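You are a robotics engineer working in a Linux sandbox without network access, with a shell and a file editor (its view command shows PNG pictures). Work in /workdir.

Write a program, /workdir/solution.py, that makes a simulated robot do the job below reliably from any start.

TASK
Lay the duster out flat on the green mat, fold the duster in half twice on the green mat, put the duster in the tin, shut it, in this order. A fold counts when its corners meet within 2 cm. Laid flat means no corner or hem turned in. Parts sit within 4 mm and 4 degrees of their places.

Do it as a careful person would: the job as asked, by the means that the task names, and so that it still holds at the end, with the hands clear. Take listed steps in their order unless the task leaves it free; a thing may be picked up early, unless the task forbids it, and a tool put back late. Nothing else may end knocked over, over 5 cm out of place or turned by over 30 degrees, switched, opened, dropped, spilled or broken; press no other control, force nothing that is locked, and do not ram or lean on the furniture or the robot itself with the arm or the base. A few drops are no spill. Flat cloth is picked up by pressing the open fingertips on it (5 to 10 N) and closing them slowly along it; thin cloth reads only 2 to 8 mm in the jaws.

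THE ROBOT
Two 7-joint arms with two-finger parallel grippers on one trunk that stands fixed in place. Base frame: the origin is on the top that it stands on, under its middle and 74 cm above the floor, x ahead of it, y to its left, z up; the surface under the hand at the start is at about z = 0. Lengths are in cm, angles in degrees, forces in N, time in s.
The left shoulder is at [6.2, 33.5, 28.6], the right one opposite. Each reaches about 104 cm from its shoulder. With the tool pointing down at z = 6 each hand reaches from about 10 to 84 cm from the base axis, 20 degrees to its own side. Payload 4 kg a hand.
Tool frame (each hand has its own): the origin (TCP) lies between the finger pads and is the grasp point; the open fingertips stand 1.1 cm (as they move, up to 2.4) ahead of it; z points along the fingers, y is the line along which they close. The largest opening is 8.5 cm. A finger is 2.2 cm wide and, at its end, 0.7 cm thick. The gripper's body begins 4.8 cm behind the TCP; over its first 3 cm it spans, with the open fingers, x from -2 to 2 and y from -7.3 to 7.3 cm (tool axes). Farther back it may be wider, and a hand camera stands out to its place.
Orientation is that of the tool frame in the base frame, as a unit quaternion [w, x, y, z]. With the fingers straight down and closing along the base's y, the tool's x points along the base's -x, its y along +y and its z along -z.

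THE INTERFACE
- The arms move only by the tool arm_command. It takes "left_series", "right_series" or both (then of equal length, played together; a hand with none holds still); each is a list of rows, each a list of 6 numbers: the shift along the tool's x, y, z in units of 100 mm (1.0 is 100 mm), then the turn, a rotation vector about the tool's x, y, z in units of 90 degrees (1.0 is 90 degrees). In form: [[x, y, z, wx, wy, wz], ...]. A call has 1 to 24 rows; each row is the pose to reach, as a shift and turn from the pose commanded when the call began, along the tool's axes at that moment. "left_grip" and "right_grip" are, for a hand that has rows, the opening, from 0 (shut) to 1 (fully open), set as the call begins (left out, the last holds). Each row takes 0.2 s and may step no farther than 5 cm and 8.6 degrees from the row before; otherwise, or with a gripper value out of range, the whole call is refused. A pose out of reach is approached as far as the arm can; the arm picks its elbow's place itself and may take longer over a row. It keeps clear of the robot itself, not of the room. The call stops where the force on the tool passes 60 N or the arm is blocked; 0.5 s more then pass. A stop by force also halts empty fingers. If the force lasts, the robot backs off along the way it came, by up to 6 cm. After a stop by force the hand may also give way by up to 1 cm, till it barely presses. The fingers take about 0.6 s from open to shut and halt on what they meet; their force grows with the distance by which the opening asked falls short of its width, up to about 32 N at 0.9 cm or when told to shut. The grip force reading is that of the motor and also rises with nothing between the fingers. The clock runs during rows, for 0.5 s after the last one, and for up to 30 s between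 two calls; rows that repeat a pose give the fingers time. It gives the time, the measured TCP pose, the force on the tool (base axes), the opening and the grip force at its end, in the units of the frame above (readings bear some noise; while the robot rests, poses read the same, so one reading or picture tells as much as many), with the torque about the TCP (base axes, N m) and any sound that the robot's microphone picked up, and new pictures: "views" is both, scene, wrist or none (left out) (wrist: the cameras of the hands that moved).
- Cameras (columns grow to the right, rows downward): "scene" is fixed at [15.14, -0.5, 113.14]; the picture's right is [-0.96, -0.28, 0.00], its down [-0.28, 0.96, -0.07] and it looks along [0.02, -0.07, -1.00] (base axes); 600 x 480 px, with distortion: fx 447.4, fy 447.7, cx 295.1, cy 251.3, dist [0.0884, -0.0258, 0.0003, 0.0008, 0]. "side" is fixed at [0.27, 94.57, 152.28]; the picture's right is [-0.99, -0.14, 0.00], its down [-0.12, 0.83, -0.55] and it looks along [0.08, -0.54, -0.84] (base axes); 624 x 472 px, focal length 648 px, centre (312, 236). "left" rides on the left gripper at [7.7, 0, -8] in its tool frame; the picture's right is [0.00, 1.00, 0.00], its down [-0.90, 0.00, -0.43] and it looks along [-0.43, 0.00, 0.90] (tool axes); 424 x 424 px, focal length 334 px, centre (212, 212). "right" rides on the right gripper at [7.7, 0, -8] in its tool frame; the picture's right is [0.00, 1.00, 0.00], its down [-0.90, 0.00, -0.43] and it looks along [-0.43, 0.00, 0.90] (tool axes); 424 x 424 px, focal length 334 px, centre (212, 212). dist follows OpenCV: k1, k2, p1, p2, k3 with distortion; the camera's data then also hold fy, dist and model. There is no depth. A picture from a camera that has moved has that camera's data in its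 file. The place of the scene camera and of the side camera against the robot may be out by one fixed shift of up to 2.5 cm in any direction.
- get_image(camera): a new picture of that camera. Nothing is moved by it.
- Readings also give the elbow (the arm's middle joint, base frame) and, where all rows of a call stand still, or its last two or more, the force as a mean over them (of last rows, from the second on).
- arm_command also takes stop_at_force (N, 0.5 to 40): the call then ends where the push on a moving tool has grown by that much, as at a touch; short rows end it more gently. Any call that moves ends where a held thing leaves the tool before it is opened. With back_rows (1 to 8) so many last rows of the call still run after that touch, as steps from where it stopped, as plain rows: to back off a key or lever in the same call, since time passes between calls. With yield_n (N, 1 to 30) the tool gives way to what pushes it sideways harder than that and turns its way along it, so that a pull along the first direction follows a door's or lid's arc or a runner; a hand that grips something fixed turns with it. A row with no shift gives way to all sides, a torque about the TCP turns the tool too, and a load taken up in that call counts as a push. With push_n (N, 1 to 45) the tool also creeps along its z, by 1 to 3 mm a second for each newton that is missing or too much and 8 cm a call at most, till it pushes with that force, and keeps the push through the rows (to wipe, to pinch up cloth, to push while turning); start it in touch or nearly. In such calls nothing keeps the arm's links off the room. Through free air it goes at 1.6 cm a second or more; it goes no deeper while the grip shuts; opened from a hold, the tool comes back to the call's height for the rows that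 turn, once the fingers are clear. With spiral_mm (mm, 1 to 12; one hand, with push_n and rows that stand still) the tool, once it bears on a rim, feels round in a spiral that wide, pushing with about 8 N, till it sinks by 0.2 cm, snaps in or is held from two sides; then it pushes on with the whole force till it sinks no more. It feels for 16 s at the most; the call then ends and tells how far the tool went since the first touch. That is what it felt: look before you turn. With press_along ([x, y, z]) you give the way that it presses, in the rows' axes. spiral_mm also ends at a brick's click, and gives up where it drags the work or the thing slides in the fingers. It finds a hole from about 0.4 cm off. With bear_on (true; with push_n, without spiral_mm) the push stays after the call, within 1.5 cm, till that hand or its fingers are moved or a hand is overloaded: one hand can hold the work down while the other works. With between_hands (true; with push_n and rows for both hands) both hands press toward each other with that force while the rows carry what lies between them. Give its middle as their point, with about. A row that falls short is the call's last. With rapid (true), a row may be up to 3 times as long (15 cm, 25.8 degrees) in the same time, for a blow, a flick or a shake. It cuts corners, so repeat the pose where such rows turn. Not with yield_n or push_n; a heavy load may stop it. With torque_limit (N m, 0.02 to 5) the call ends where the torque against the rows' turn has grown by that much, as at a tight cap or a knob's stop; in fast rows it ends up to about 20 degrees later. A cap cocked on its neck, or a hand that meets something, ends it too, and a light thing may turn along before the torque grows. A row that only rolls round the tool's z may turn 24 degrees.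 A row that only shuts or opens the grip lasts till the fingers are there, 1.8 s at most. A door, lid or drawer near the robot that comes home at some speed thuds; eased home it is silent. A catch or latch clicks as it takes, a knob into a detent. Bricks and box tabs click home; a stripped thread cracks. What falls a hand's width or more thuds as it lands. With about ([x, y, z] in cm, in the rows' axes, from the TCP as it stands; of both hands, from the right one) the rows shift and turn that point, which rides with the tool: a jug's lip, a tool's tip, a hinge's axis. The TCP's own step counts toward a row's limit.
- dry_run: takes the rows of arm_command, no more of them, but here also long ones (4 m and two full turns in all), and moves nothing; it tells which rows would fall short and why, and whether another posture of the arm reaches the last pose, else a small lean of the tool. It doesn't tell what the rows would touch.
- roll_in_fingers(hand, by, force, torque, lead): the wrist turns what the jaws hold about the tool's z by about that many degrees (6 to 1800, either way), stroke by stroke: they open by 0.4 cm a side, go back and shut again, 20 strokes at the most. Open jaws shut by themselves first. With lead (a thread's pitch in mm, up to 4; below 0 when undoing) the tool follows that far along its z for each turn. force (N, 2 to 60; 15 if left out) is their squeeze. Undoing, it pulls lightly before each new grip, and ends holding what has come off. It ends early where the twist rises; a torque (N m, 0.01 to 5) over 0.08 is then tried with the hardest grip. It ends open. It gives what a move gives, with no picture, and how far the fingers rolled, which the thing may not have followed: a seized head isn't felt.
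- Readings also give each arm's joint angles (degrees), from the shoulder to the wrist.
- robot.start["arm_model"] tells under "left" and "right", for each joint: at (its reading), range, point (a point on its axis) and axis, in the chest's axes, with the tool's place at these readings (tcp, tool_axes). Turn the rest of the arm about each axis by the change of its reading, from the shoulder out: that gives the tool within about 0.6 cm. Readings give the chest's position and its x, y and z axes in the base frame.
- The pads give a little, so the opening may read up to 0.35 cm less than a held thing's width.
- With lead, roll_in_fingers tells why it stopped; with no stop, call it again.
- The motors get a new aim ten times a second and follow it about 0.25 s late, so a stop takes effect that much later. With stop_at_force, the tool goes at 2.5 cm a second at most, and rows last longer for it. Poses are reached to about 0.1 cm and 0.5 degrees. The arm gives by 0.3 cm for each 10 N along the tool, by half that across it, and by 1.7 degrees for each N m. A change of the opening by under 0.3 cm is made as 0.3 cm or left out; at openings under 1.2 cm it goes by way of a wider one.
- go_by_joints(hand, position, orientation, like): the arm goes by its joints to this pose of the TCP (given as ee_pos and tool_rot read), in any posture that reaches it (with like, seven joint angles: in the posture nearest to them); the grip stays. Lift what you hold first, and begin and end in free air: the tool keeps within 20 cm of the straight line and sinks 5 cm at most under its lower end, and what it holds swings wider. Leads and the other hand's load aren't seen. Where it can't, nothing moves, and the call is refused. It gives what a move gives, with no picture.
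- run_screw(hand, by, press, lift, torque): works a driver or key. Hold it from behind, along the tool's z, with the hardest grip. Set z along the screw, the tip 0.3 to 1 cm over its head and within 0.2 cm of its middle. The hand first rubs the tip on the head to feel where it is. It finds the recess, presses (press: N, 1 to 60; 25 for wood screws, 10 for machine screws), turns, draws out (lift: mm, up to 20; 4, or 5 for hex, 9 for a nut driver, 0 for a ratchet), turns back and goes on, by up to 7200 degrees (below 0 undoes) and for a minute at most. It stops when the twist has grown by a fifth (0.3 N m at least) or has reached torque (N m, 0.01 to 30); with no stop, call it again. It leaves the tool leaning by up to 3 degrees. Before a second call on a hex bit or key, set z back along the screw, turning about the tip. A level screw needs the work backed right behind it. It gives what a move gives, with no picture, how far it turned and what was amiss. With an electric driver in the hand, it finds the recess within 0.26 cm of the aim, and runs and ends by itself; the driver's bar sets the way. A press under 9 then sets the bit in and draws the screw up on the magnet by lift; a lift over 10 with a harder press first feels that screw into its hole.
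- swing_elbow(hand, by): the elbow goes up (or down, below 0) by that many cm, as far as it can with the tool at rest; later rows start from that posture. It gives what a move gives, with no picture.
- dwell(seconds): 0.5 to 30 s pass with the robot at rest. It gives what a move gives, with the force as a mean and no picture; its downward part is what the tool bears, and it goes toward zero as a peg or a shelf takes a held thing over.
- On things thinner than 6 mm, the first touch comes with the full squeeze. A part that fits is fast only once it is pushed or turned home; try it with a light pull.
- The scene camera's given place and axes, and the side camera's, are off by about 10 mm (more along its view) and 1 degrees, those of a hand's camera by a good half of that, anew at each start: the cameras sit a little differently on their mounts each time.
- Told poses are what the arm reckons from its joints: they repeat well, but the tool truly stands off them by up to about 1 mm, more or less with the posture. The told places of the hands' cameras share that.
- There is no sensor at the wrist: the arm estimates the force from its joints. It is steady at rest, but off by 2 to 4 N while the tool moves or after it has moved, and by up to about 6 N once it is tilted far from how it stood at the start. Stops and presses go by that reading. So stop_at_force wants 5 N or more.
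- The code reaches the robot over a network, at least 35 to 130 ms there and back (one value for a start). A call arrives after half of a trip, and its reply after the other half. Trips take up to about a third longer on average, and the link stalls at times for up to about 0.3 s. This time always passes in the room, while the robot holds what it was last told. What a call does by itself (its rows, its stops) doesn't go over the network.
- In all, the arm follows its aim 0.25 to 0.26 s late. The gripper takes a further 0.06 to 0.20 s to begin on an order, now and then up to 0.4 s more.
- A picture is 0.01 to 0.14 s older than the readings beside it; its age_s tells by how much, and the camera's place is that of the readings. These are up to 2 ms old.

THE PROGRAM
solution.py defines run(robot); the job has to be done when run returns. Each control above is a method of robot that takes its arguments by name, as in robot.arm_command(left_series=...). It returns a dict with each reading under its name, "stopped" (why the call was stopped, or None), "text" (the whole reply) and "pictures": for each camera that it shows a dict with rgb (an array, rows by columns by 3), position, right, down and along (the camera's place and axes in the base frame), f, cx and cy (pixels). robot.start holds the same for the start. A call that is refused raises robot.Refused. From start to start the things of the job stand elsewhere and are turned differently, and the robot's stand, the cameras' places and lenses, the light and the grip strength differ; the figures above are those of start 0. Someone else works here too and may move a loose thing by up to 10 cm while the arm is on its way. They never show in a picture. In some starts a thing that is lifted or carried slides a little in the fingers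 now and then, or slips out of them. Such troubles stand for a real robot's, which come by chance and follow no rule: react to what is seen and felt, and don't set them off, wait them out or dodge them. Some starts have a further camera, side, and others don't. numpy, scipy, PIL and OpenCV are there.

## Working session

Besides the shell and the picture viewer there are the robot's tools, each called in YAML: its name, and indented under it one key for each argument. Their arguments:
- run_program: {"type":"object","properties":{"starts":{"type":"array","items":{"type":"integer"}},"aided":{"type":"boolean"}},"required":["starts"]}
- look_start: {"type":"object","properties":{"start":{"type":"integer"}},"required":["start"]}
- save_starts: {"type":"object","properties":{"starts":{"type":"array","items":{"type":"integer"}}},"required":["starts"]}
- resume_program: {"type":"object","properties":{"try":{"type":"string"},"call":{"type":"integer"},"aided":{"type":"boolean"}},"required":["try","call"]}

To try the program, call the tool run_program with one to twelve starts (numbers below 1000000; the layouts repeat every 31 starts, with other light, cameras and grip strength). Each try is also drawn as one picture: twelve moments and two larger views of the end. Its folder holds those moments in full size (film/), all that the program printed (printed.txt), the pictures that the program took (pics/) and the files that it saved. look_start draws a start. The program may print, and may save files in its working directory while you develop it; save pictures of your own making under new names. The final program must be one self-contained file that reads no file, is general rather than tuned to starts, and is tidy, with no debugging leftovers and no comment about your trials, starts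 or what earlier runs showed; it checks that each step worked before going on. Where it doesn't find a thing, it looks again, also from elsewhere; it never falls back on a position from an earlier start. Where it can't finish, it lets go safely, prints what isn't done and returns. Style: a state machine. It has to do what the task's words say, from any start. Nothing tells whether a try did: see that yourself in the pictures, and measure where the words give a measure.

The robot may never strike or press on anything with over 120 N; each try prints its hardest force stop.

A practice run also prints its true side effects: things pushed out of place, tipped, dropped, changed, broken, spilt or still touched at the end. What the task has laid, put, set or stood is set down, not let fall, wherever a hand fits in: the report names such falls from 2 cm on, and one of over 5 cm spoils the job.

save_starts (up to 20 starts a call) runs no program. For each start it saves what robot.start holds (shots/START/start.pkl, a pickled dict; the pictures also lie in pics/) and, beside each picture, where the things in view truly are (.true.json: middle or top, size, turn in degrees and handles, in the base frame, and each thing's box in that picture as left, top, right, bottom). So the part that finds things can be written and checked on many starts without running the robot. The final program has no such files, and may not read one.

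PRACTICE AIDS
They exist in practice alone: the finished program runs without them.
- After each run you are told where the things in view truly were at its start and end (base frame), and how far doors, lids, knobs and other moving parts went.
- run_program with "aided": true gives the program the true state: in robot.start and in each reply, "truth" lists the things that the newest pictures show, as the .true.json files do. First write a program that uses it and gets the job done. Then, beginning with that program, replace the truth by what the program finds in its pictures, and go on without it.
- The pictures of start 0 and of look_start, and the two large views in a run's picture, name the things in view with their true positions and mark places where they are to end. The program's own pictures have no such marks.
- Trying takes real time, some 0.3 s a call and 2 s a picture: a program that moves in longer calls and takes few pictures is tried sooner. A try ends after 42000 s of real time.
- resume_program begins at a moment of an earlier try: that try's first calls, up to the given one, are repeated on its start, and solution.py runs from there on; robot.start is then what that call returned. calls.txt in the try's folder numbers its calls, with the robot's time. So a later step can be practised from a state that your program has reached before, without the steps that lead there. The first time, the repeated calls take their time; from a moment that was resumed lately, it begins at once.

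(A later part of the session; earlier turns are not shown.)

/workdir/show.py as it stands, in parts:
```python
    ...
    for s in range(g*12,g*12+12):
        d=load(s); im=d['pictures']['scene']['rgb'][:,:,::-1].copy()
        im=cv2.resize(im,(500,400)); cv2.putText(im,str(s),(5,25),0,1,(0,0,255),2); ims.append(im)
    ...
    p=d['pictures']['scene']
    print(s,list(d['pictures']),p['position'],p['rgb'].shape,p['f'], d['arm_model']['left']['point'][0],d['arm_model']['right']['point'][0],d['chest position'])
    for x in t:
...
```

View /workdir/m0.png

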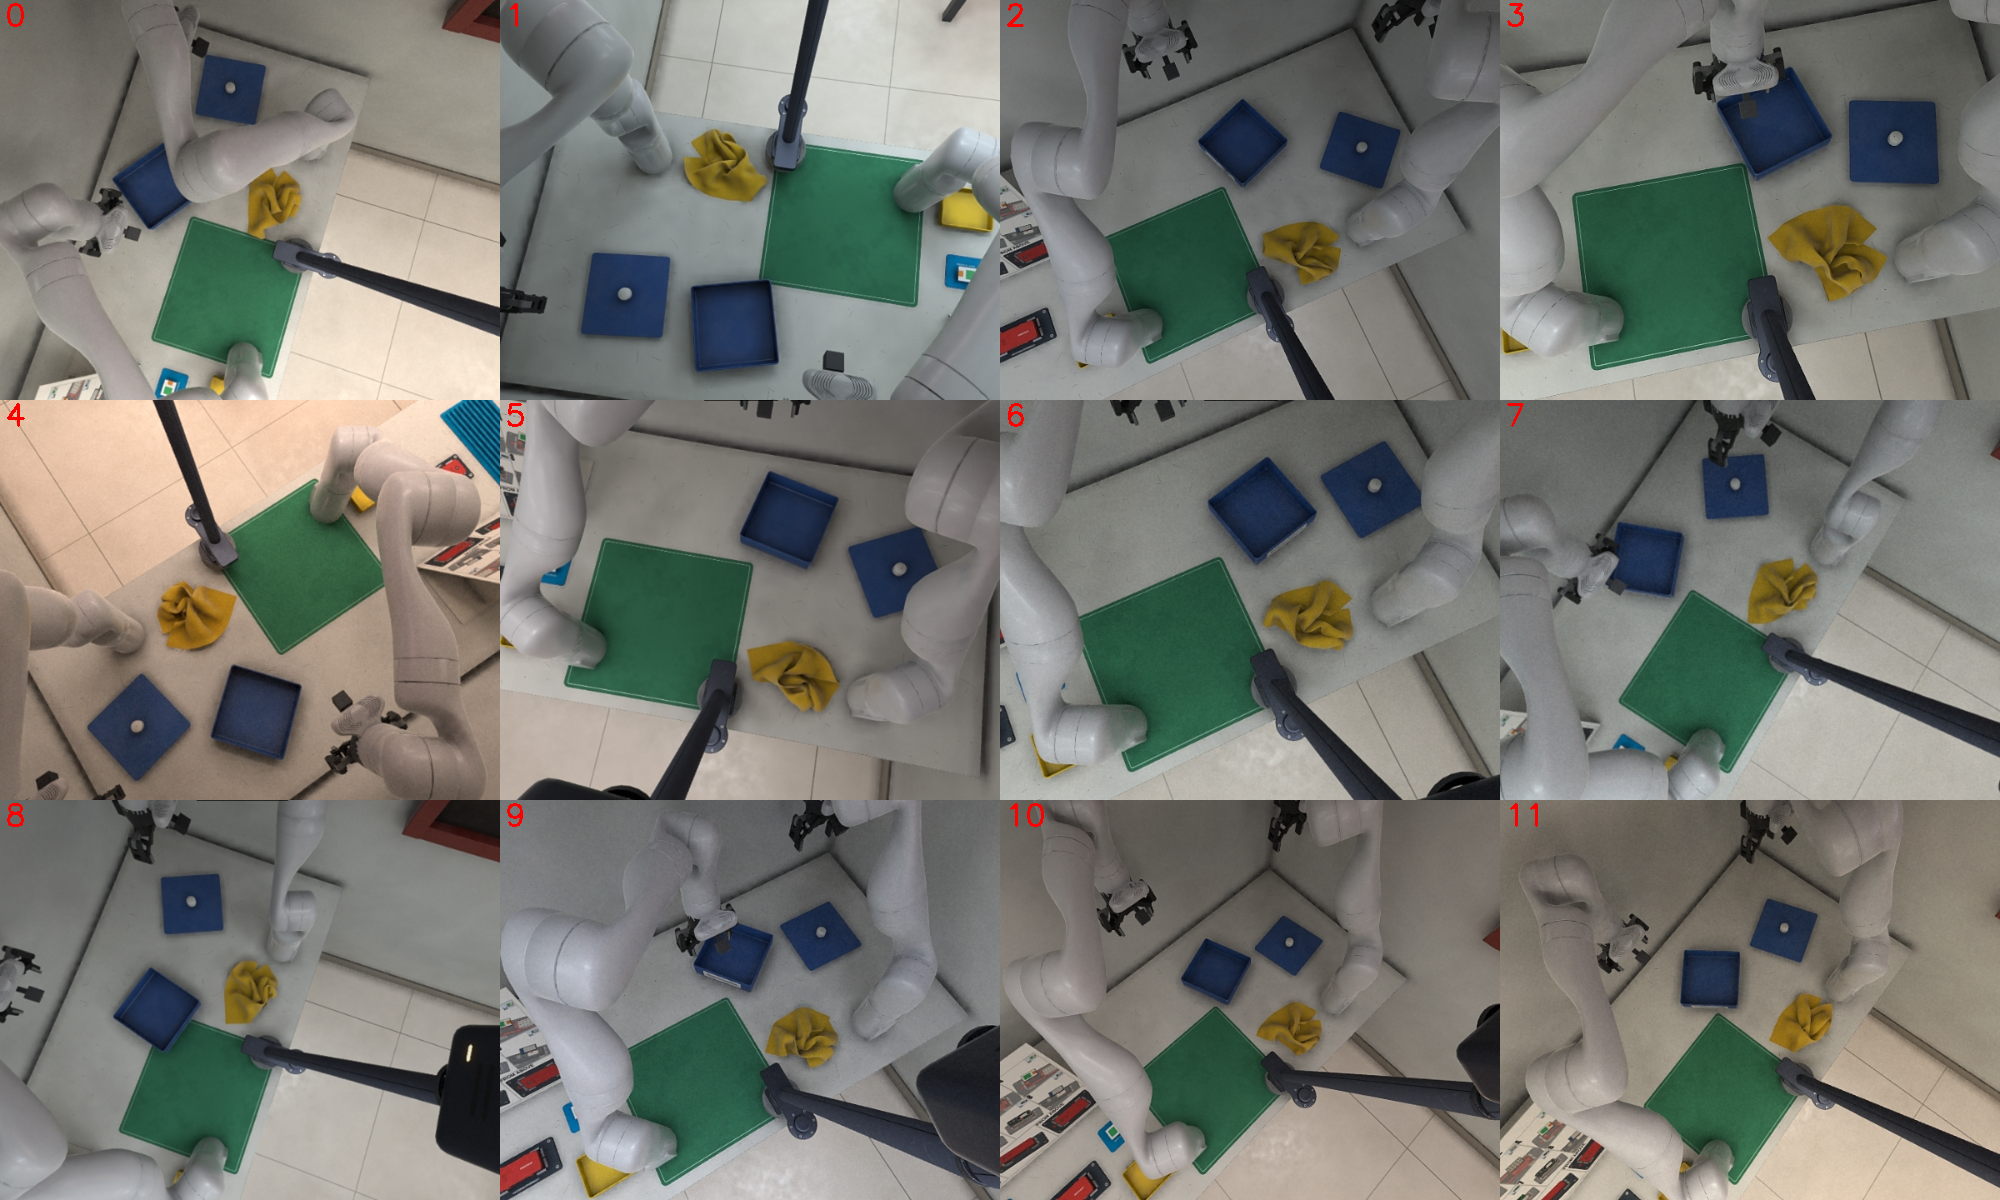

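View /workdir/m1.png

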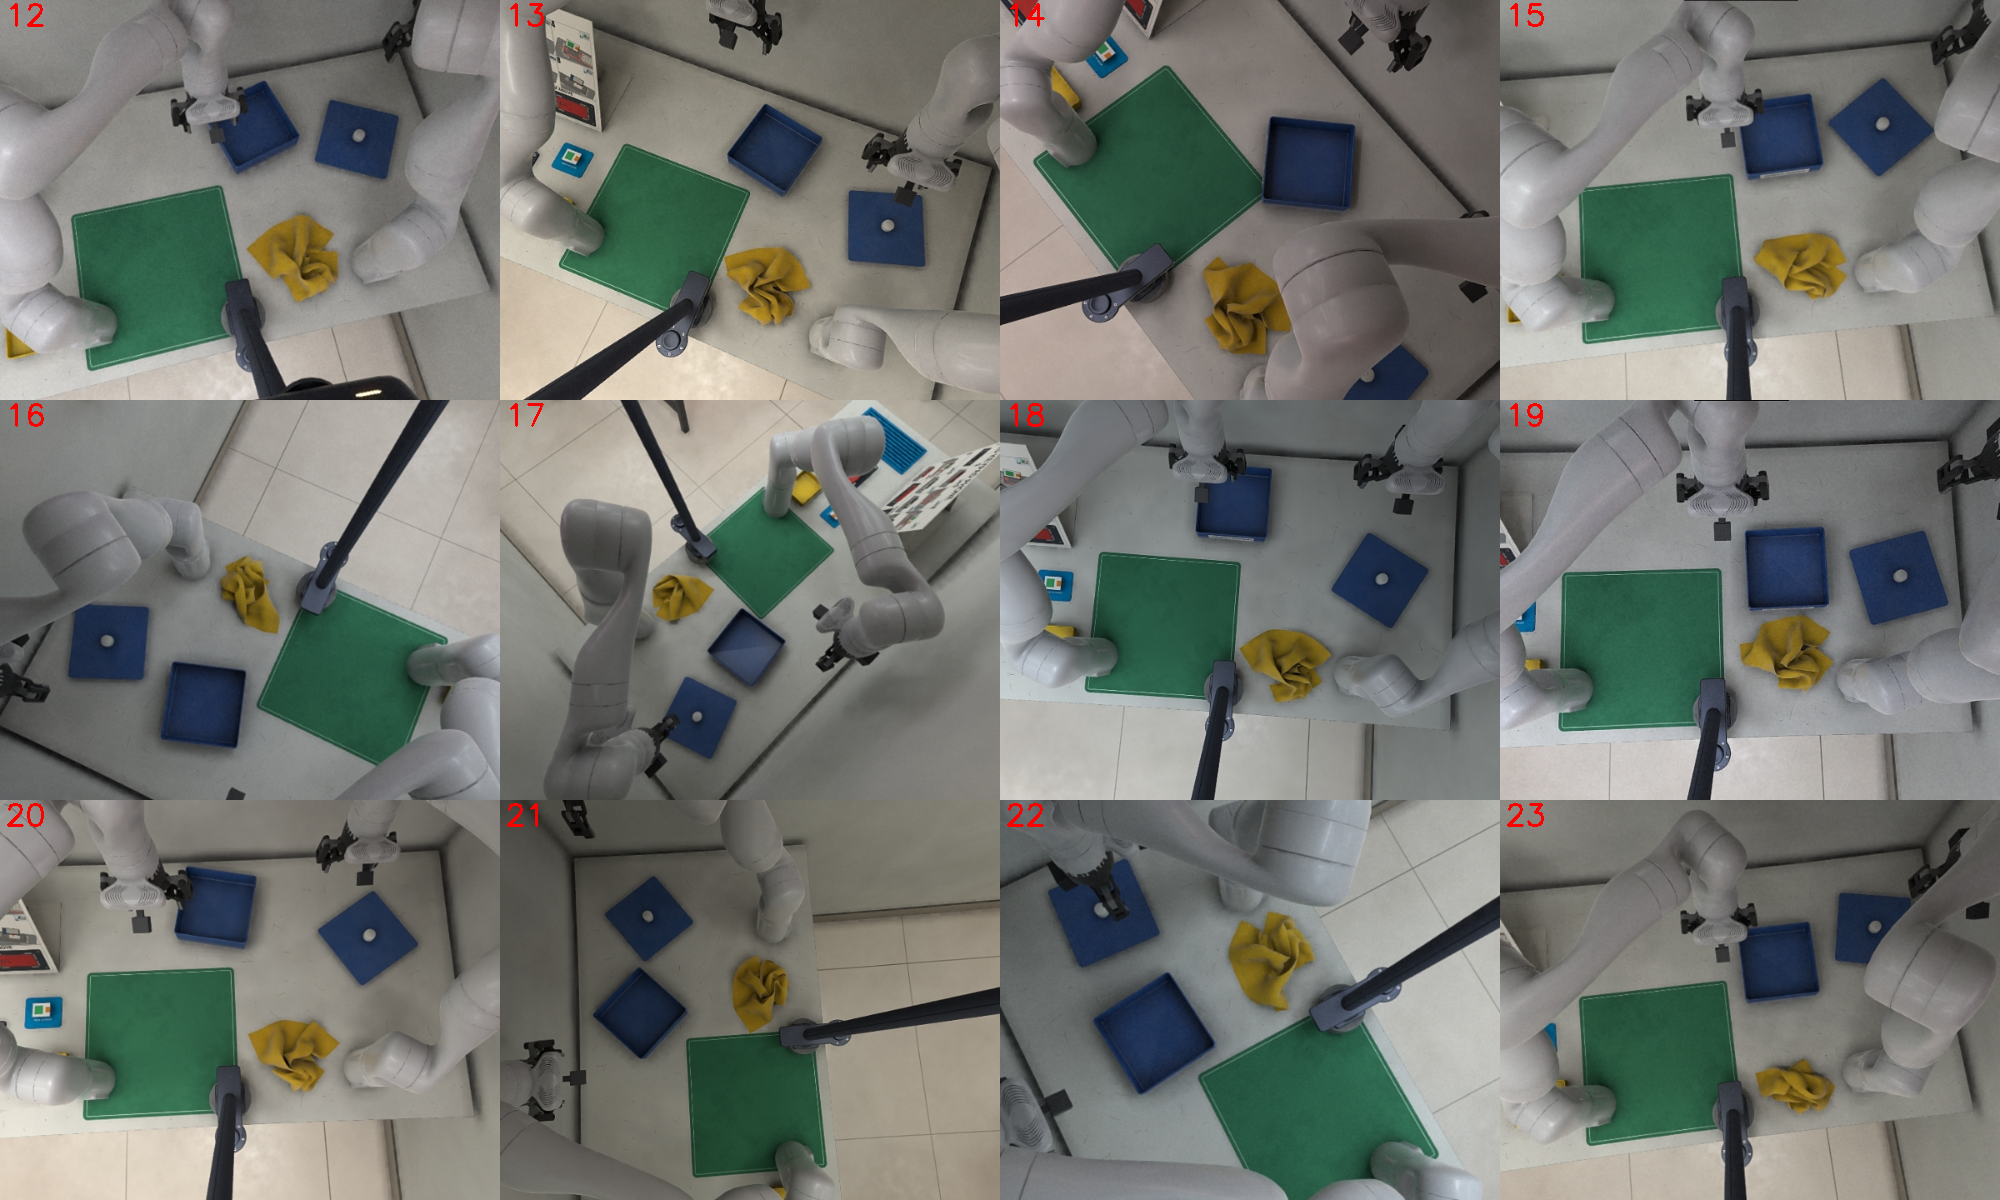

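```bash
cd /workdir; cat > common.py <<'EOF'
import pickle, json, numpy as np, cv2, sys
def load(s): return pickle.load(open(f'shots/{s}/start.pkl','rb'))
def truth(s): return json.load(open(f'shots/{s}/pics/000_scene.true.json'))['things']
def proj(p,P):
    P=np.asarray(P,float)-p['position']
    x=P@p['right'];y=P@p['down'];z=P@p['along']
    x=x/z;y=y/z
    if 'dist' in p:
        k1,k2,p1,p2,k3=p['dist'];r=x*x+y*y;g=1+k1*r+k2*r*r+k3*r**3
        x,y=x*g+2*p1*x*y+p2*(r+2*x*x),y*g+p1*(r+2*y*y)+2*p2*x*y
    return np.stack([x*p['f']+p['cx'],y*p.get('fy',p['f'])+p['cy']],-1)
def ortho(p,x0,x1,y0,y1,res,z=0):
    xs=np.arange(x1,x0,-res);ys=np.arange(y1,y0,-res)
    X,Y=np.meshgrid(xs,ys,indexing='ij')
    uv=proj(p,np.stack([X,Y,np.full_like(X,z)],-1)).astype(np.float32)
    return cv2.remap(p['rgb'],uv[...,0],uv[...,1],cv2.INTER_CUBIC)
EOF
cat > show2.py <<'EOF'
from common import *
ims=[]
for s in range(20):
    d=load(s);t=truth(s)[0]
    im=ortho(d['pictures']['scene'],-8,24,-32,0,0.08,1.5)[:,:,::-1].copy()
    for i,c in enumerate(t['own_corners']):
        cv2.putText(im,str(i),(int((0-c[1])/.08),int((24-c[0])/.08)),0,.6,(0,0,255),2)
    ims.append(im)
cv2.imwrite('m0.png',np.vstack([np.hstack(ims[i*5:i*5+5]) for i in range(4)]))
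d=load(20)
im=ortho(d['pictures']['scene'],-15,70,-70,70,0.1,0)[:,:,::-1].copy()
for x in range(-10,70,10):
    cv2.line(im,(0,int((70-x)*10)),(1400,int((70-x)*10)),(0,0,255),1);cv2.putText(im,str(x),(0,int((70-x)*10)),0,.6,(0,0,255),2)
for y in range(-60,70,10):
    cv2.line(im,(int((70-y)*10),0),(int((70-y)*10),900),(0,0,255),1);cv2.putText(im,str(y),(int((70-y)*10),20),0,.6,(0,0,255),2)
cv2.imwrite('m1.png',im)
ims=[cv2.resize(load(s)['pictures']['side']['rgb'][:,:,::-1],(624,472)) for s in range(1,10)]
cv2.imwrite('m2.png',np.vstack([np.hstack(ims[i*3:i*3+3]) for i in range(3)]))
for s in range(40):
    d=load(s);print(s,d['left_ee_pos'],d['left_joint angles'],d['right_ee_pos'],d['right_joint angles'],d['pictures']['side']['position'])
EOF
python3 show2.py
```

```text
0 [45.65, 5.38, 27.42] [22.4, 26.8, -19.5, 79.4, 9.0, 75.3, 137.8] [43.13, -33.04, 31.95] [-127.8, -44.1, -73.7, 93.0, -42.6, 99.1, -128.2] [  0.27  94.57 152.28]
1 [53.67, 8.59, 34.83] [15.9, 33.7, -23.8, 55.0, 13.0, 93.4, 144.8] [44.22, -42.42, 32.97] [35.2, 18.5, 67.5, 90.7, -17.3, 82.4, -146.4] [-26.02 164.3  148.28]
2 [54.35, -0.15, 33.22] [33.8, 40.6, -1.4, 42.8, 0.9, 96.6, 145.3] [41.4, -49.63, 32.46] [10.4, 13.4, 45.7, 91.5, -9.7, 79.2, -143.7] [48.03 69.64 65.33]
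3 [37.57, -1.88, 26.81] [43.1, 24.2, -7.0, 83.2, 3.0, 72.8, 129.7] [49.67, -45.43, 33.03] [23.1, 28.1, 64.6, 79.4, -25.2, 87.8, -140.4] [34.19 65.52 77.86]
4 [54.27, -2.17, 29.37] [34.8, 42.4, -3.0, 46.6, 2.0, 91.1, 143.0] [37.85, -49.99, 25.75] [0.3, 11.1, 34.3, 105.5, -6.8, 65.5, -143.6] [-79.34 -39.35  94.08]
5 [54.4, -0.62, 30.54] [31.5, 41.1, -8.0, 47.2, 5.3, 91.9, 142.5] [47.66, -37.79, 26.64] [33.8, 23.8, 58.3, 94.8, -21.0, 73.2, -151.5] [-8.0000e-02  1.1979e+02  1.2792e+02]
6 [54.36, -0.38, 29.31] [27.9, 41.5, -16.4, 49.7, 10.8, 89.9, 139.6] [45.32, -43.34, 30.87] [29.8, 20.4, 62.7, 91.6, -18.3, 79.3, -145.1] [-51.97 -34.78  71.76]
7 [45.25, 8.09, 28.99] [14.5, 24.9, -27.4, 80.8, 11.5, 77.0, 137.7] [35.05, -29.71, 34.79] [97.9, -20.4, 68.9, 102.8, 19.0, 85.1, 148.0] [-16.76 111.18 133.13]
8 [54.06, 5.49, 34.01] [21.7, 36.0, -18.2, 51.5, 10.6, 93.8, 144.1] [40.93, -35.67, 33.29] [110.5, -31.2, 81.5, 97.2, 30.9, 88.3, 148.5] [47.31 50.15 89.21]
9 [37.6, -1.17, 24.85] [48.4, 24.1, 2.0, 86.8, -0.9, 69.1, 133.7] [50.67, -39.11, 26.0] [29.1, 28.7, 57.5, 89.8, -24.8, 75.1, -148.3] [30.7  67.17 75.66]
10 [54.21, 4.01, 33.09] [21.8, 37.9, -21.6, 50.4, 13.1, 93.6, 141.6] [46.31, -45.43, 33.29] [27.1, 23.2, 66.4, 85.3, -21.2, 85.2, -140.7] [ 13.99  87.99 104.55]
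11 [54.31, 2.15, 28.98] [24.8, 39.3, -17.5, 54.7, 11.0, 87.4, 141.0] [46.48, -42.22, 28.22] [25.7, 20.9, 54.2, 93.5, -17.5, 74.6, -148.7] [ -1.27  66.72 121.28]
12 [37.6, -1.46, 25.24] [48.7, 24.1, 2.1, 86.0, -0.9, 69.9, 133.5] [43.35, -45.34, 27.3] [25.6, 19.3, 59.4, 98.6, -17.4, 72.1, -142.2] [38.47 64.86 77.75]
13 [53.82, 7.61, 31.26] [13.2, 35.8, -30.6, 59.8, 17.3, 88.3, 140.7] [35.25, -29.54, 34.75] [98.4, -20.0, 69.6, 102.7, 18.8, 84.9, 148.3] [ -1.47 112.93 134.96]
14 [54.33, 1.45, 34.39] [31.0, 39.3, -5.4, 43.2, 3.4, 97.6, 145.2] [45.77, -35.0, 29.2] [46.7, 22.8, 70.7, 95.4, -22.0, 77.6, -152.6] [ 5.05 69.05 70.68]
15 [37.56, -1.84, 24.93] [53.3, 24.5, 8.5, 86.0, -3.8, 69.7, 135.8] [41.99, -46.6, 31.55] [25.2, 15.3, 59.8, 94.2, -13.4, 78.3, -143.6] [-57.88 -39.96 120.34]
16 [54.35, -0.79, 29.6] [31.6, 41.3, -8.1, 48.6, 5.3, 90.4, 142.3] [46.92, -46.91, 24.62] [14.7, 24.5, 48.7, 94.8, -19.4, 69.7, -141.7] [48.37 90.41 98.52]
17 [54.31, -0.3, 33.05] [34.0, 40.7, -1.1, 42.8, 0.8, 96.5, 145.3] [40.14, -44.37, 30.49] [44.4, 22.1, 87.2, 100.0, -22.5, 79.7, -133.2] [ 50.   104.43  82.23]
18 [45.68, 5.16, 27.71] [22.6, 26.9, -19.7, 78.7, 9.1, 76.0, 137.5] [45.28, -30.09, 29.71] [-46.0, 38.2, -87.7, 92.3, 38.3, 86.8, 136.2] [49.88 68.23 67.94]
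19 [37.39, -4.26, 34.39] [49.4, 24.3, -0.6, 68.6, 0.3, 87.1, 130.0] [38.87, -46.21, 33.72] [17.6, 6.8, 45.5, 95.4, -4.9, 79.9, -151.4] [33.57 57.04 83.56]
20 [35.93, 11.3, 35.28] [15.0, 9.3, -24.8, 88.8, 4.0, 82.7, 139.9] [47.06, -27.19, 25.21] [-29.2, 26.7, -54.6, 94.7, 22.9, 70.5, 149.6] [24.9  68.   76.51]
21 [54.03, 5.95, 33.61] [20.1, 35.9, -20.8, 52.9, 12.1, 93.0, 143.4] [45.87, -48.39, 35.11] [12.5, 19.0, 48.7, 81.0, -14.1, 86.3, -144.5] [ -3.28 123.22 126.74]
22 [54.01, -5.27, 34.12] [35.0, 48.4, -14.8, 26.9, 11.4, 105.4, 138.1] [29.38, -35.37, 27.09] [-100.1, -27.9, -61.0, 118.9, -24.7, 76.9, -131.6] [40.76 64.65 75.84]
23 [37.59, -2.04, 26.48] [43.2, 24.5, -7.0, 83.4, 3.1, 72.4, 129.5] [37.81, -44.13, 33.12] [53.5, 18.0, 95.2, 99.6, -18.1, 82.4, -135.6] [31.1  72.1  72.61]
24 [37.52, 2.38, 25.64] [40.6, 20.6, -4.7, 90.8, 1.8, 68.7, 134.4] [40.26, -36.52, 31.13] [-128.7, -41.6, -72.4, 98.4, -39.3, 95.0, -122.5] [31.36 71.5  72.59]
25 [54.34, 0.47, 32.76] [27.4, 41.0, -17.4, 44.6, 11.3, 95.6, 140.5] [45.74, -49.19, 31.1] [10.9, 20.2, 47.5, 86.8, -15.0, 79.5, -142.5] [44.62 62.28 76.96]
26 [54.24, 2.78, 35.1] [23.8, 39.4, -21.8, 43.8, 13.7, 98.6, 141.1] [42.62, -46.02, 35.1] [30.1, 16.5, 67.1, 88.2, -15.3, 85.3, -142.7] [45.12 68.46 68.58]
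27 [45.41, 7.4, 35.4] [28.2, 22.0, -7.3, 70.5, 2.8, 87.6, 144.8] [49.39, -49.26, 28.91] [8.6, 25.8, 45.6, 83.3, -18.5, 78.6, -142.3] [ -6.11  89.76 102.7 ]
28 [54.05, 5.66, 31.86] [19.1, 36.3, -22.8, 55.8, 13.3, 89.9, 142.3] [45.29, -43.36, 35.35] [27.1, 17.5, 58.4, 84.6, -14.9, 86.2, -149.0] [ -0.55 109.64 138.29]
29 [54.27, 1.6, 34.76] [25.1, 40.6, -22.0, 42.3, 14.3, 98.9, 140.3] [43.9, -43.9, 30.25] [23.2, 15.7, 51.5, 94.4, -12.7, 75.9, -149.5] [ -1.95 129.51 114.79]
30 [37.5, -3.2, 27.03] [36.9, 26.4, -18.8, 80.6, 8.6, 74.3, 123.8] [39.96, -51.59, 35.36] [2.3, 11.2, 39.0, 87.5, -7.1, 83.8, -143.1] [45.39 69.21 63.09]
31 [53.95, 6.75, 32.14] [16.3, 35.9, -26.6, 56.8, 15.3, 90.3, 141.6] [45.77, -38.62, 25.22] [43.7, 32.2, 80.6, 100.0, -32.8, 76.5, -136.2] [ -5.03  70.05 118.76]
32 [54.29, 2.05, 34.09] [24.3, 40.1, -22.2, 44.5, 14.2, 97.3, 140.3] [45.16, -30.26, 33.07] [-46.4, 33.8, -85.6, 87.6, 33.7, 89.5, 141.3] [-26.74 -34.56  90.79]
33 [54.16, 4.66, 28.23] [20.1, 37.6, -21.7, 60.0, 13.1, 84.5, 141.2] [51.23, -51.62, 26.92] [2.4, 29.4, 40.9, 80.4, -19.2, 77.2, -140.9] [-30.53 -39.42  93.68]
34 [53.78, 7.48, 32.27] [15.2, 35.3, -27.0, 57.8, 15.2, 90.0, 142.2] [36.18, -28.46, 32.83] [112.5, -29.5, 71.4, 104.4, 27.9, 86.3, 134.4] [49.62 69.11 64.34]
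35 [37.23, -5.5, 33.9] [54.4, 25.4, 6.2, 67.7, -2.7, 86.9, 131.3] [35.26, -45.93, 34.06] [-12.0, 1.1, 12.4, 99.3, -0.3, 79.6, -155.5] [ 39.79 131.02 113.79]
36 [45.83, 3.6, 24.94] [23.9, 29.5, -20.1, 80.0, 10.2, 72.3, 135.4] [47.87, -48.07, 27.58] [12.7, 24.5, 48.6, 88.7, -18.7, 75.3, -141.9] [ 1.5  46.41 92.89]
37 [54.05, -5.59, 29.13] [35.4, 46.5, -10.0, 39.6, 7.3, 94.3, 138.2] [34.11, -47.65, 27.09] [-1.9, 3.5, 27.6, 110.4, -1.7, 66.5, -149.7] [-60.89 -43.29 112.15]
38 [36.86, 7.49, 35.25] [25.2, 13.1, -18.3, 83.9, 4.0, 83.7, 136.4] [45.68, -29.35, 31.05] [-44.3, 36.3, -85.6, 89.6, 36.1, 87.6, 138.0] [37.99 75.12 63.66]
39 [45.01, 9.26, 27.35] [11.8, 24.7, -29.1, 84.7, 12.2, 73.7, 138.0] [37.86, -26.11, 33.37] [122.0, -31.6, 74.9, 100.7, 30.4, 88.6, 129.5] [ 25.02 184.26 128.92]
```

View /workdir/m0.png

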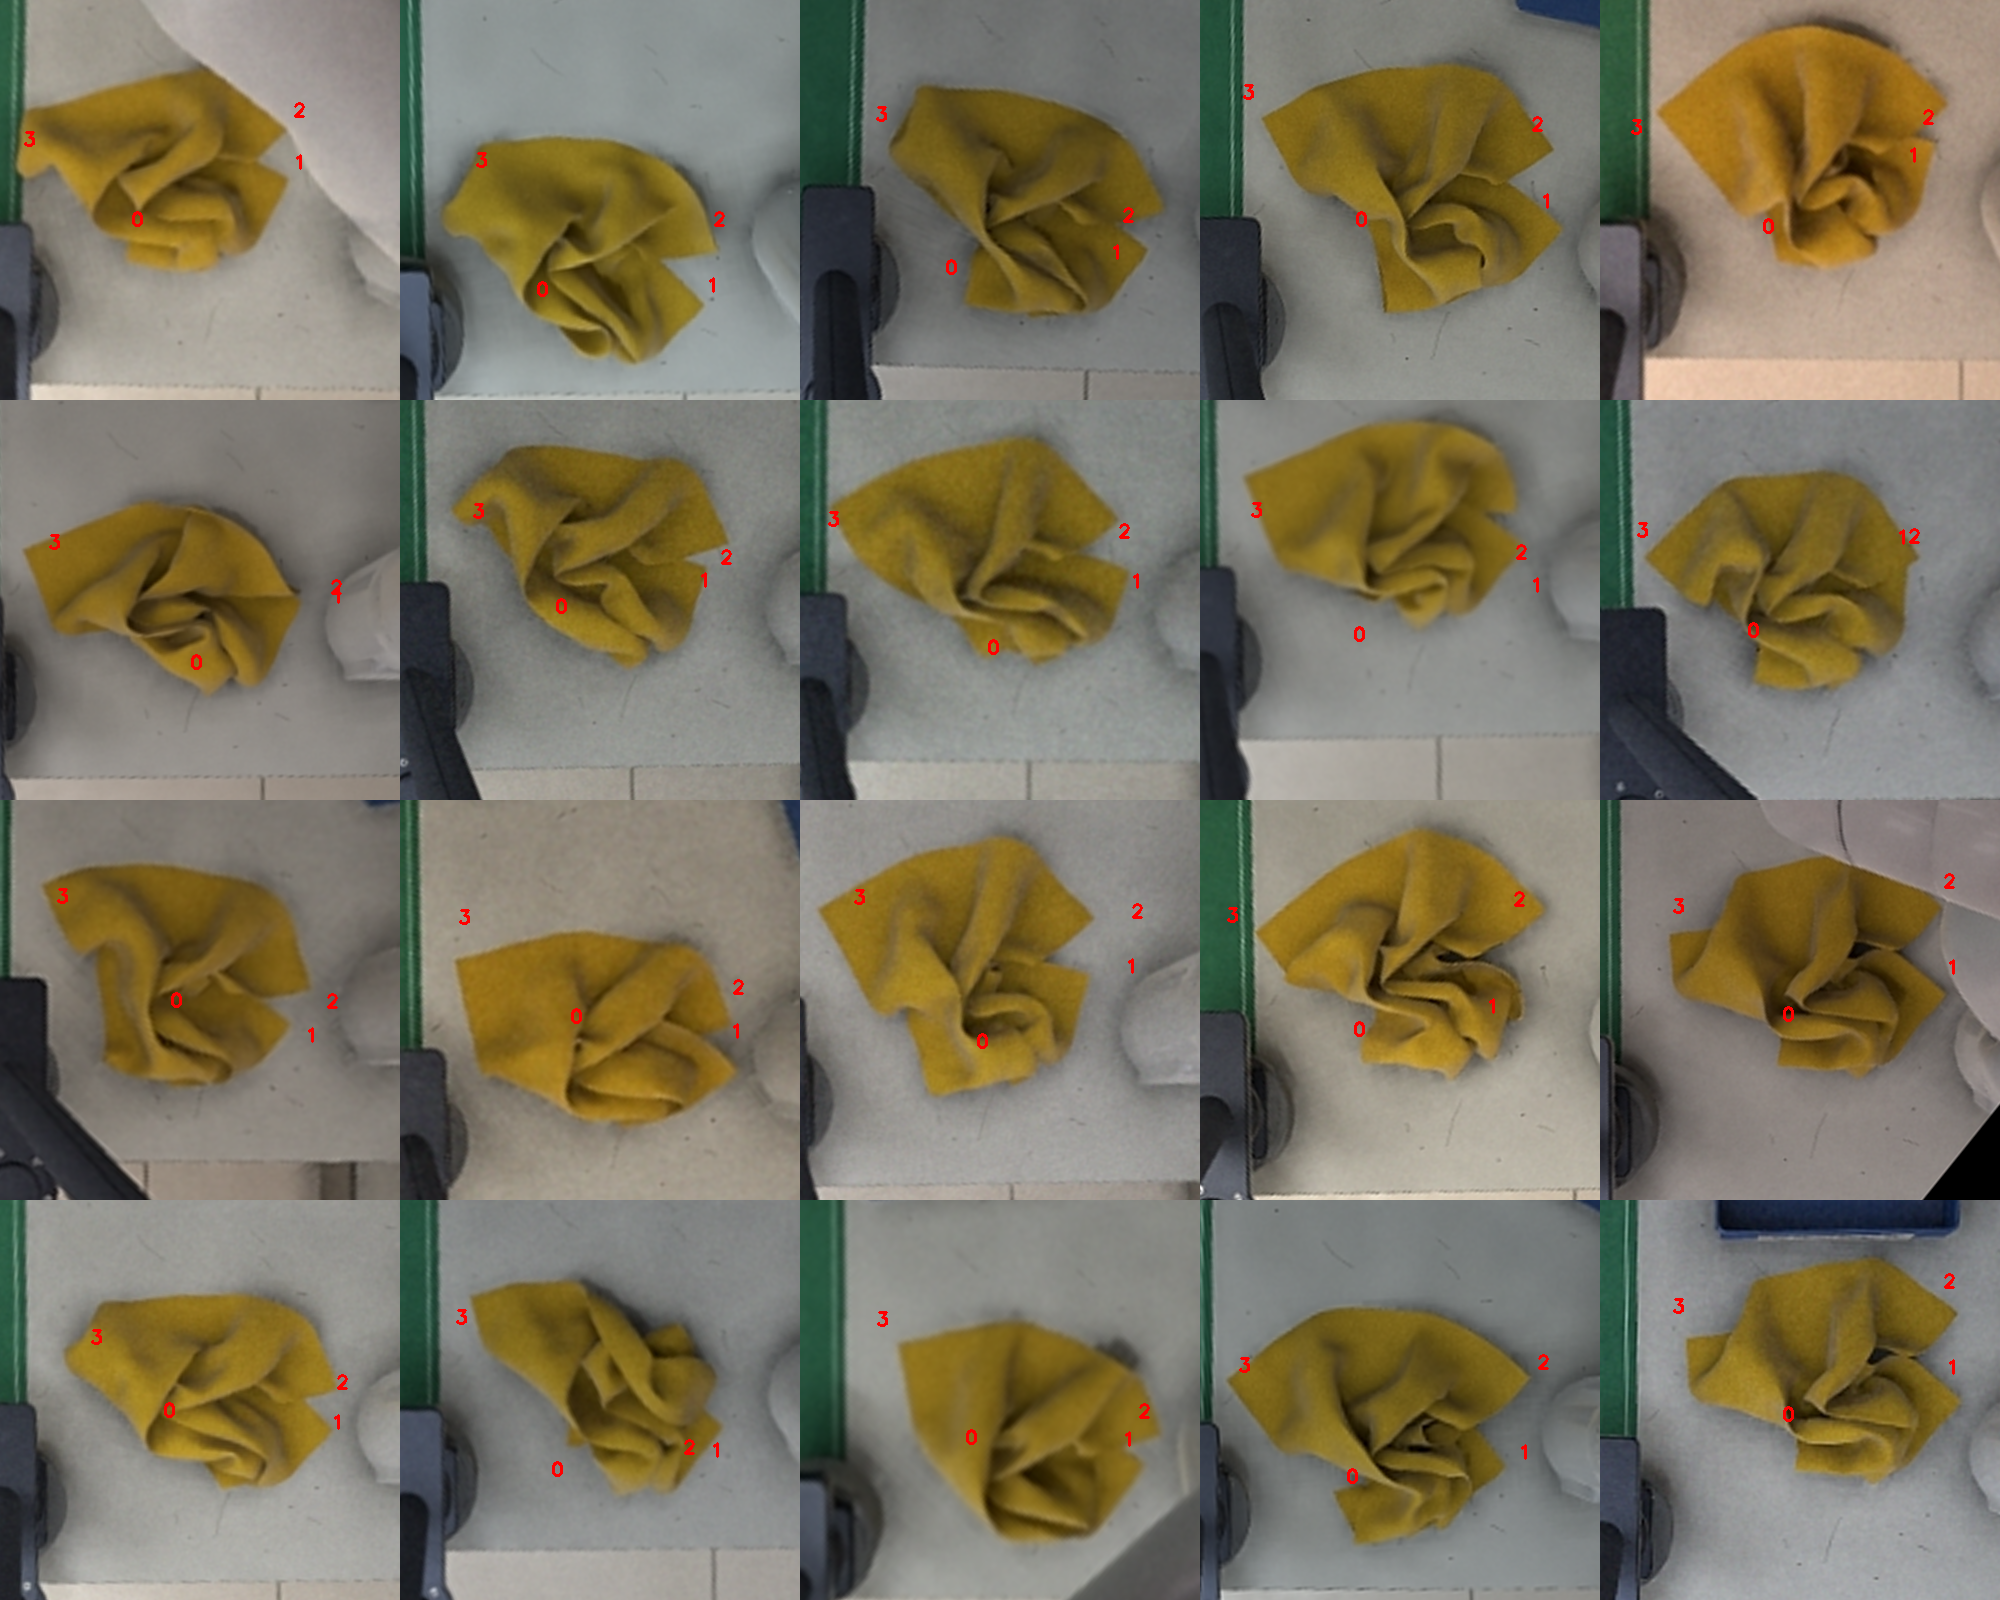

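View /workdir/m1.png

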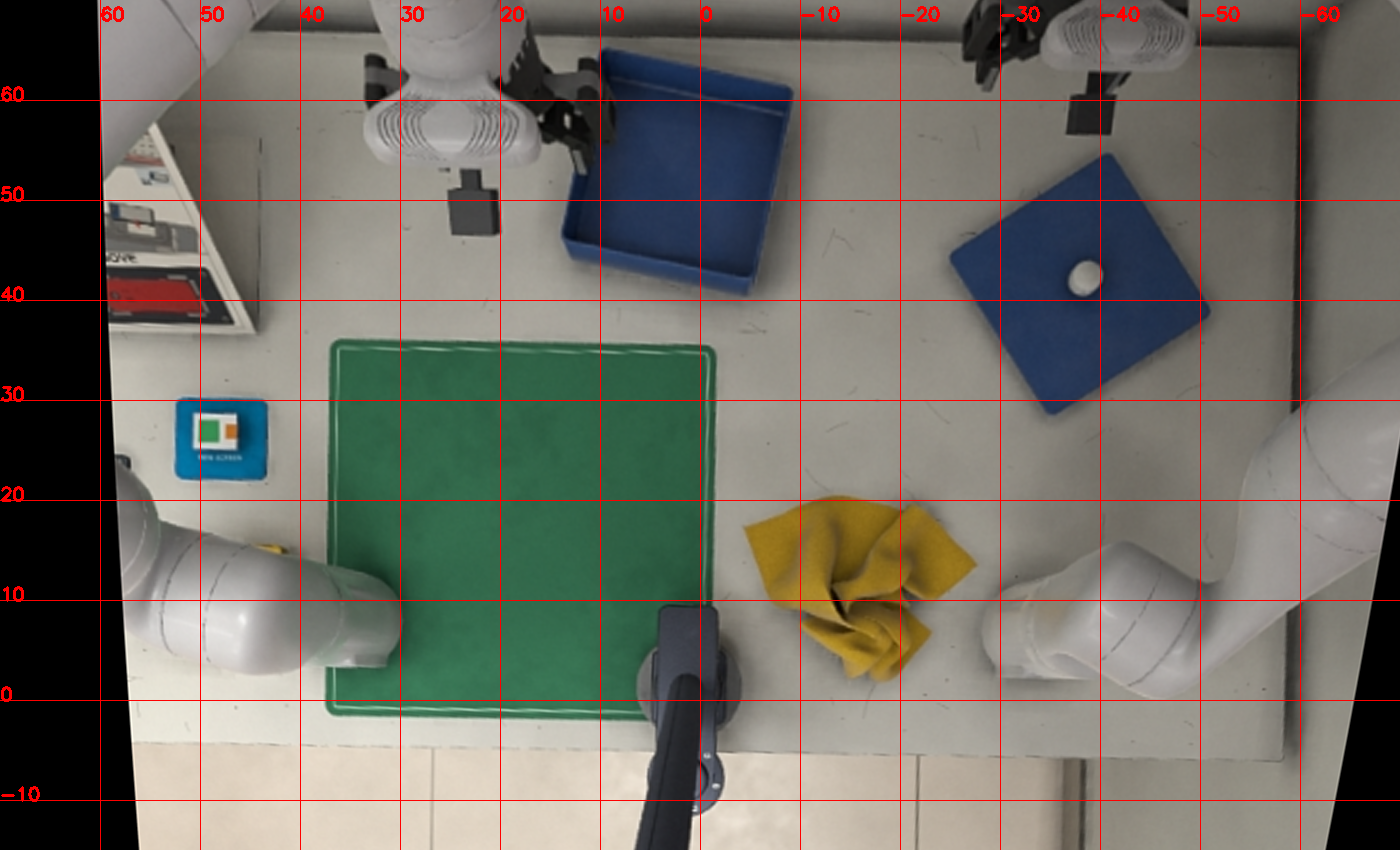

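View /workdir/m2.png

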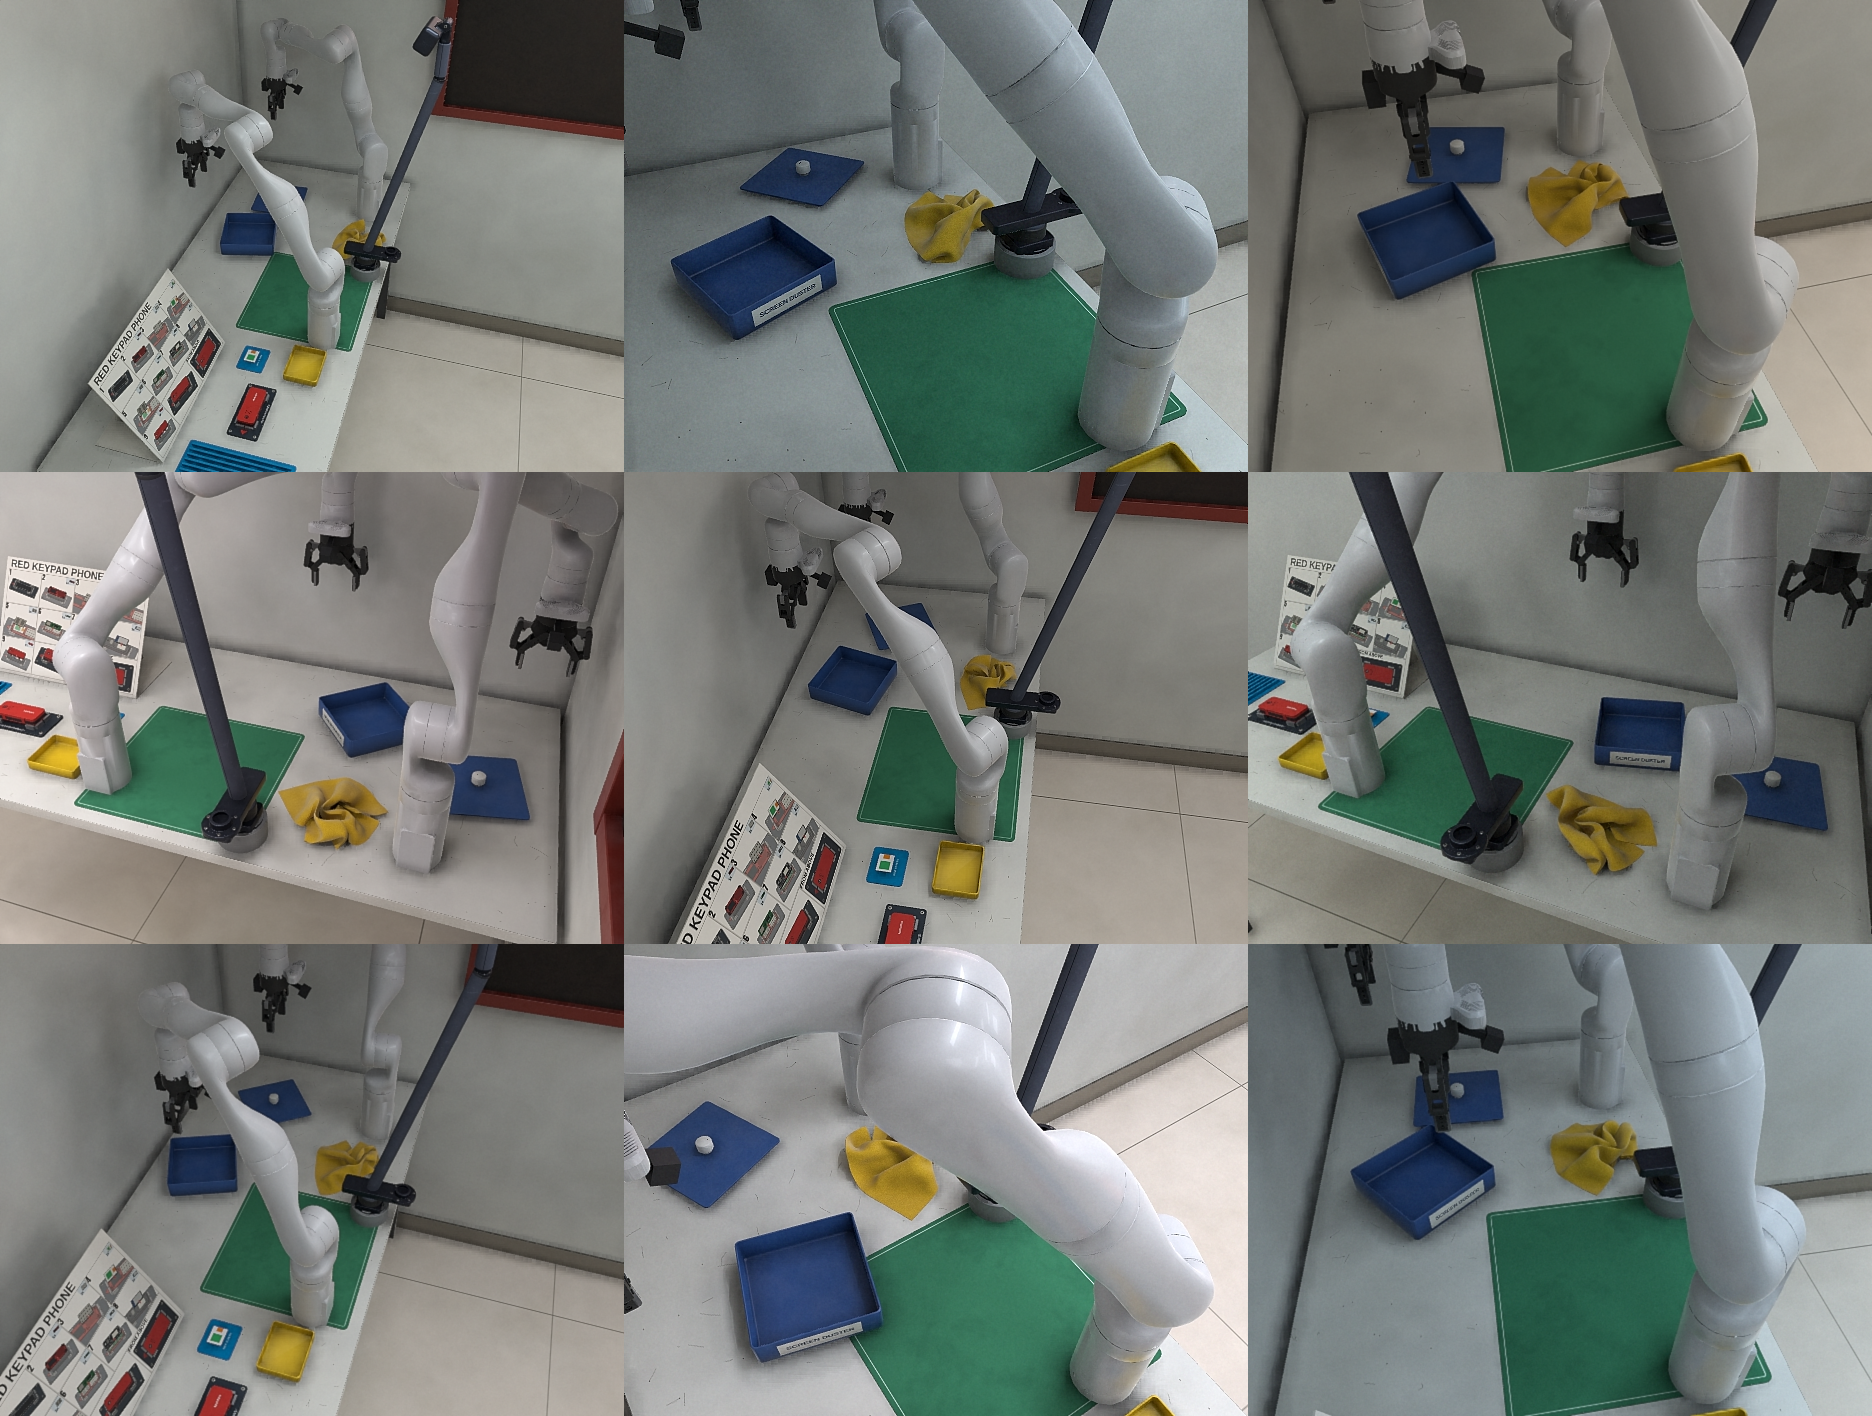

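```bash
cd /workdir; mkdir -p dev; cat > dev/lib0.py <<'EOF'
import numpy as np, cv2, pickle, time, os
from scipy.spatial.transform import Rotation as Rot, Slerp
A=np.array
def quat2R(q): return Rot.from_quat([q[1],q[2],q[3],q[0]]).as_matrix()
def R2quat(R):
    q=Rot.from_matrix(R).as_quat(); return [float(q[3]),float(q[0]),float(q[1]),float(q[2])]
def tool(yaw,tilt=0,roll=0):
    """camera side points to yaw; tilt>0 leans the body toward the camera side"""
    R=Rot.from_euler('z',yaw,degrees=True).as_matrix()@np.diag([1.,-1,-1])
    return R@Rot.from_euler('y',-tilt,degrees=True).as_matrix()@Rot.from_euler('x',roll,degrees=True).as_matrix()
class Bot:
    def __init__(s,robot):
        s.r=robot; s.last=robot.start; s.n=0; s.t0=time.time(); s.log=[]
    def pos(s,h): return A(s.last[h+'_ee_pos'],float)
    def rot(s,h): return quat2R(s.last[h+'_tool_rot'])
    def upd(s,r,tag=''):
        s.last=r
        print(f"[{s.n}] {tag} t={r['time']} real={time.time()-s.t0:.0f} stop={r.get('stopped')}")
        for h in('left','right'):
            print('   ',h[0],r[h+'_ee_pos'],'F',r[h+'_wrist_force'],'w',r[h+'_grip_width'],r[h+'_finger_force'],'q',r[h+'_joint angles'])
        if r.get('pictures'): s.keep(r)
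        s.n+=1
        return r
    def keep(s,r):
        pickle.dump(r,open(f'r{s.n:03d}.pkl','wb'))
        for t in r.get('truth',[]) or []:
            if t['name']=='duster': print('    TRUTH',{k:v for k,v in t.items() if k not in('box','name')})
    def snap(s,*cams):
        for c in cams:
            r=s.r.get_image(camera=c); print(f'[{s.n}] image',c); s.keep(r); s.n+=1
        return r
    def path(s,paths,grip=None,tag='',**kw):
        n=max(len(p) for p in paths.values())
        for i in range(0,n,24):
            a={}
            for h,p in paths.items():
                p=list(p)+[p[-1]]*(n-len(p))
                P0,R0=s.pos(h),s.rot(h)
                a[h+'_series']=[[float(x) for x in np.r_[R0.T@(A(P)-P0)/10,Rot.from_matrix(R0.T@R).as_rotvec()/(np.pi/2)]] for P,R in p[i:i+24]]
                if grip and h in grip: a[h+'_grip']=grip[h]
            k=dict(kw)
            if i+24<n: k.pop('views',None)
            r=s.upd(s.r.arm_command(**a,**k),tag)
            if r['stopped']: print(r['text'][:400]); break
        return r
    def move(s,goals,step=3.,turn=7.,hold=0,**kw):
        n=1
        for h,(P,R) in goals.items():
            R=s.rot(h) if R is None else R
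            n=max(n,int(np.ceil(np.linalg.norm(A(P)-s.pos(h))/step)),int(np.ceil(np.degrees(Rot.from_matrix(s.rot(h).T@R).magnitude())/turn)))
        ps={}
        for h,(P,R) in goals.items():
            R=s.rot(h) if R is None else R
            rv=Rot.from_matrix(s.rot(h).T@R).as_rotvec()
            ps[h]=[(s.pos(h)+(A(P)-s.pos(h))*t,s.rot(h)@Rot.from_rotvec(rv*t).as_matrix()) for t in list(np.arange(1,n+1)/n)+[1]*hold]
        return s.path(ps,**kw)
    def joints(s,h,P,R,like=None):
        k={} if like is None else dict(like=[float(x) for x in like])
        try: return s.upd(s.r.go_by_joints(hand=h,position=[float(x) for x in P],orientation=R2quat(R),**k),'joints')
        except s.r.Refused as e: print('REFUSED',e)
EOF
cat > dev/e1.py <<'EOF'
def run(robot):
    print(os.getcwd(), os.listdir('.'), os.path.exists('/workdir/dev'))
    b=Bot(robot)
    print(robot.start.get('truth'))
    b.move({'left':([35,10,30],tool(180))})
    r=robot.dry_run(left_series=[[2,-2,0,0,0,0],[2,-2,2.8,0,0,0]]); print({k:v for k,v in r.items()})
    b.move({'left':([20,-12,25],tool(180))},views='both')
    print(b.last['text'])
    b.move({'left':([22,-12,22],tool(180,-15))},views='wrist')
    b.move({'left':([22,-12,22],tool(120,-15))},views='wrist')
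    b.snap('side')
EOF
cat dev/lib0.py dev/e1.py > solution.py
```

```text
(no output)
```

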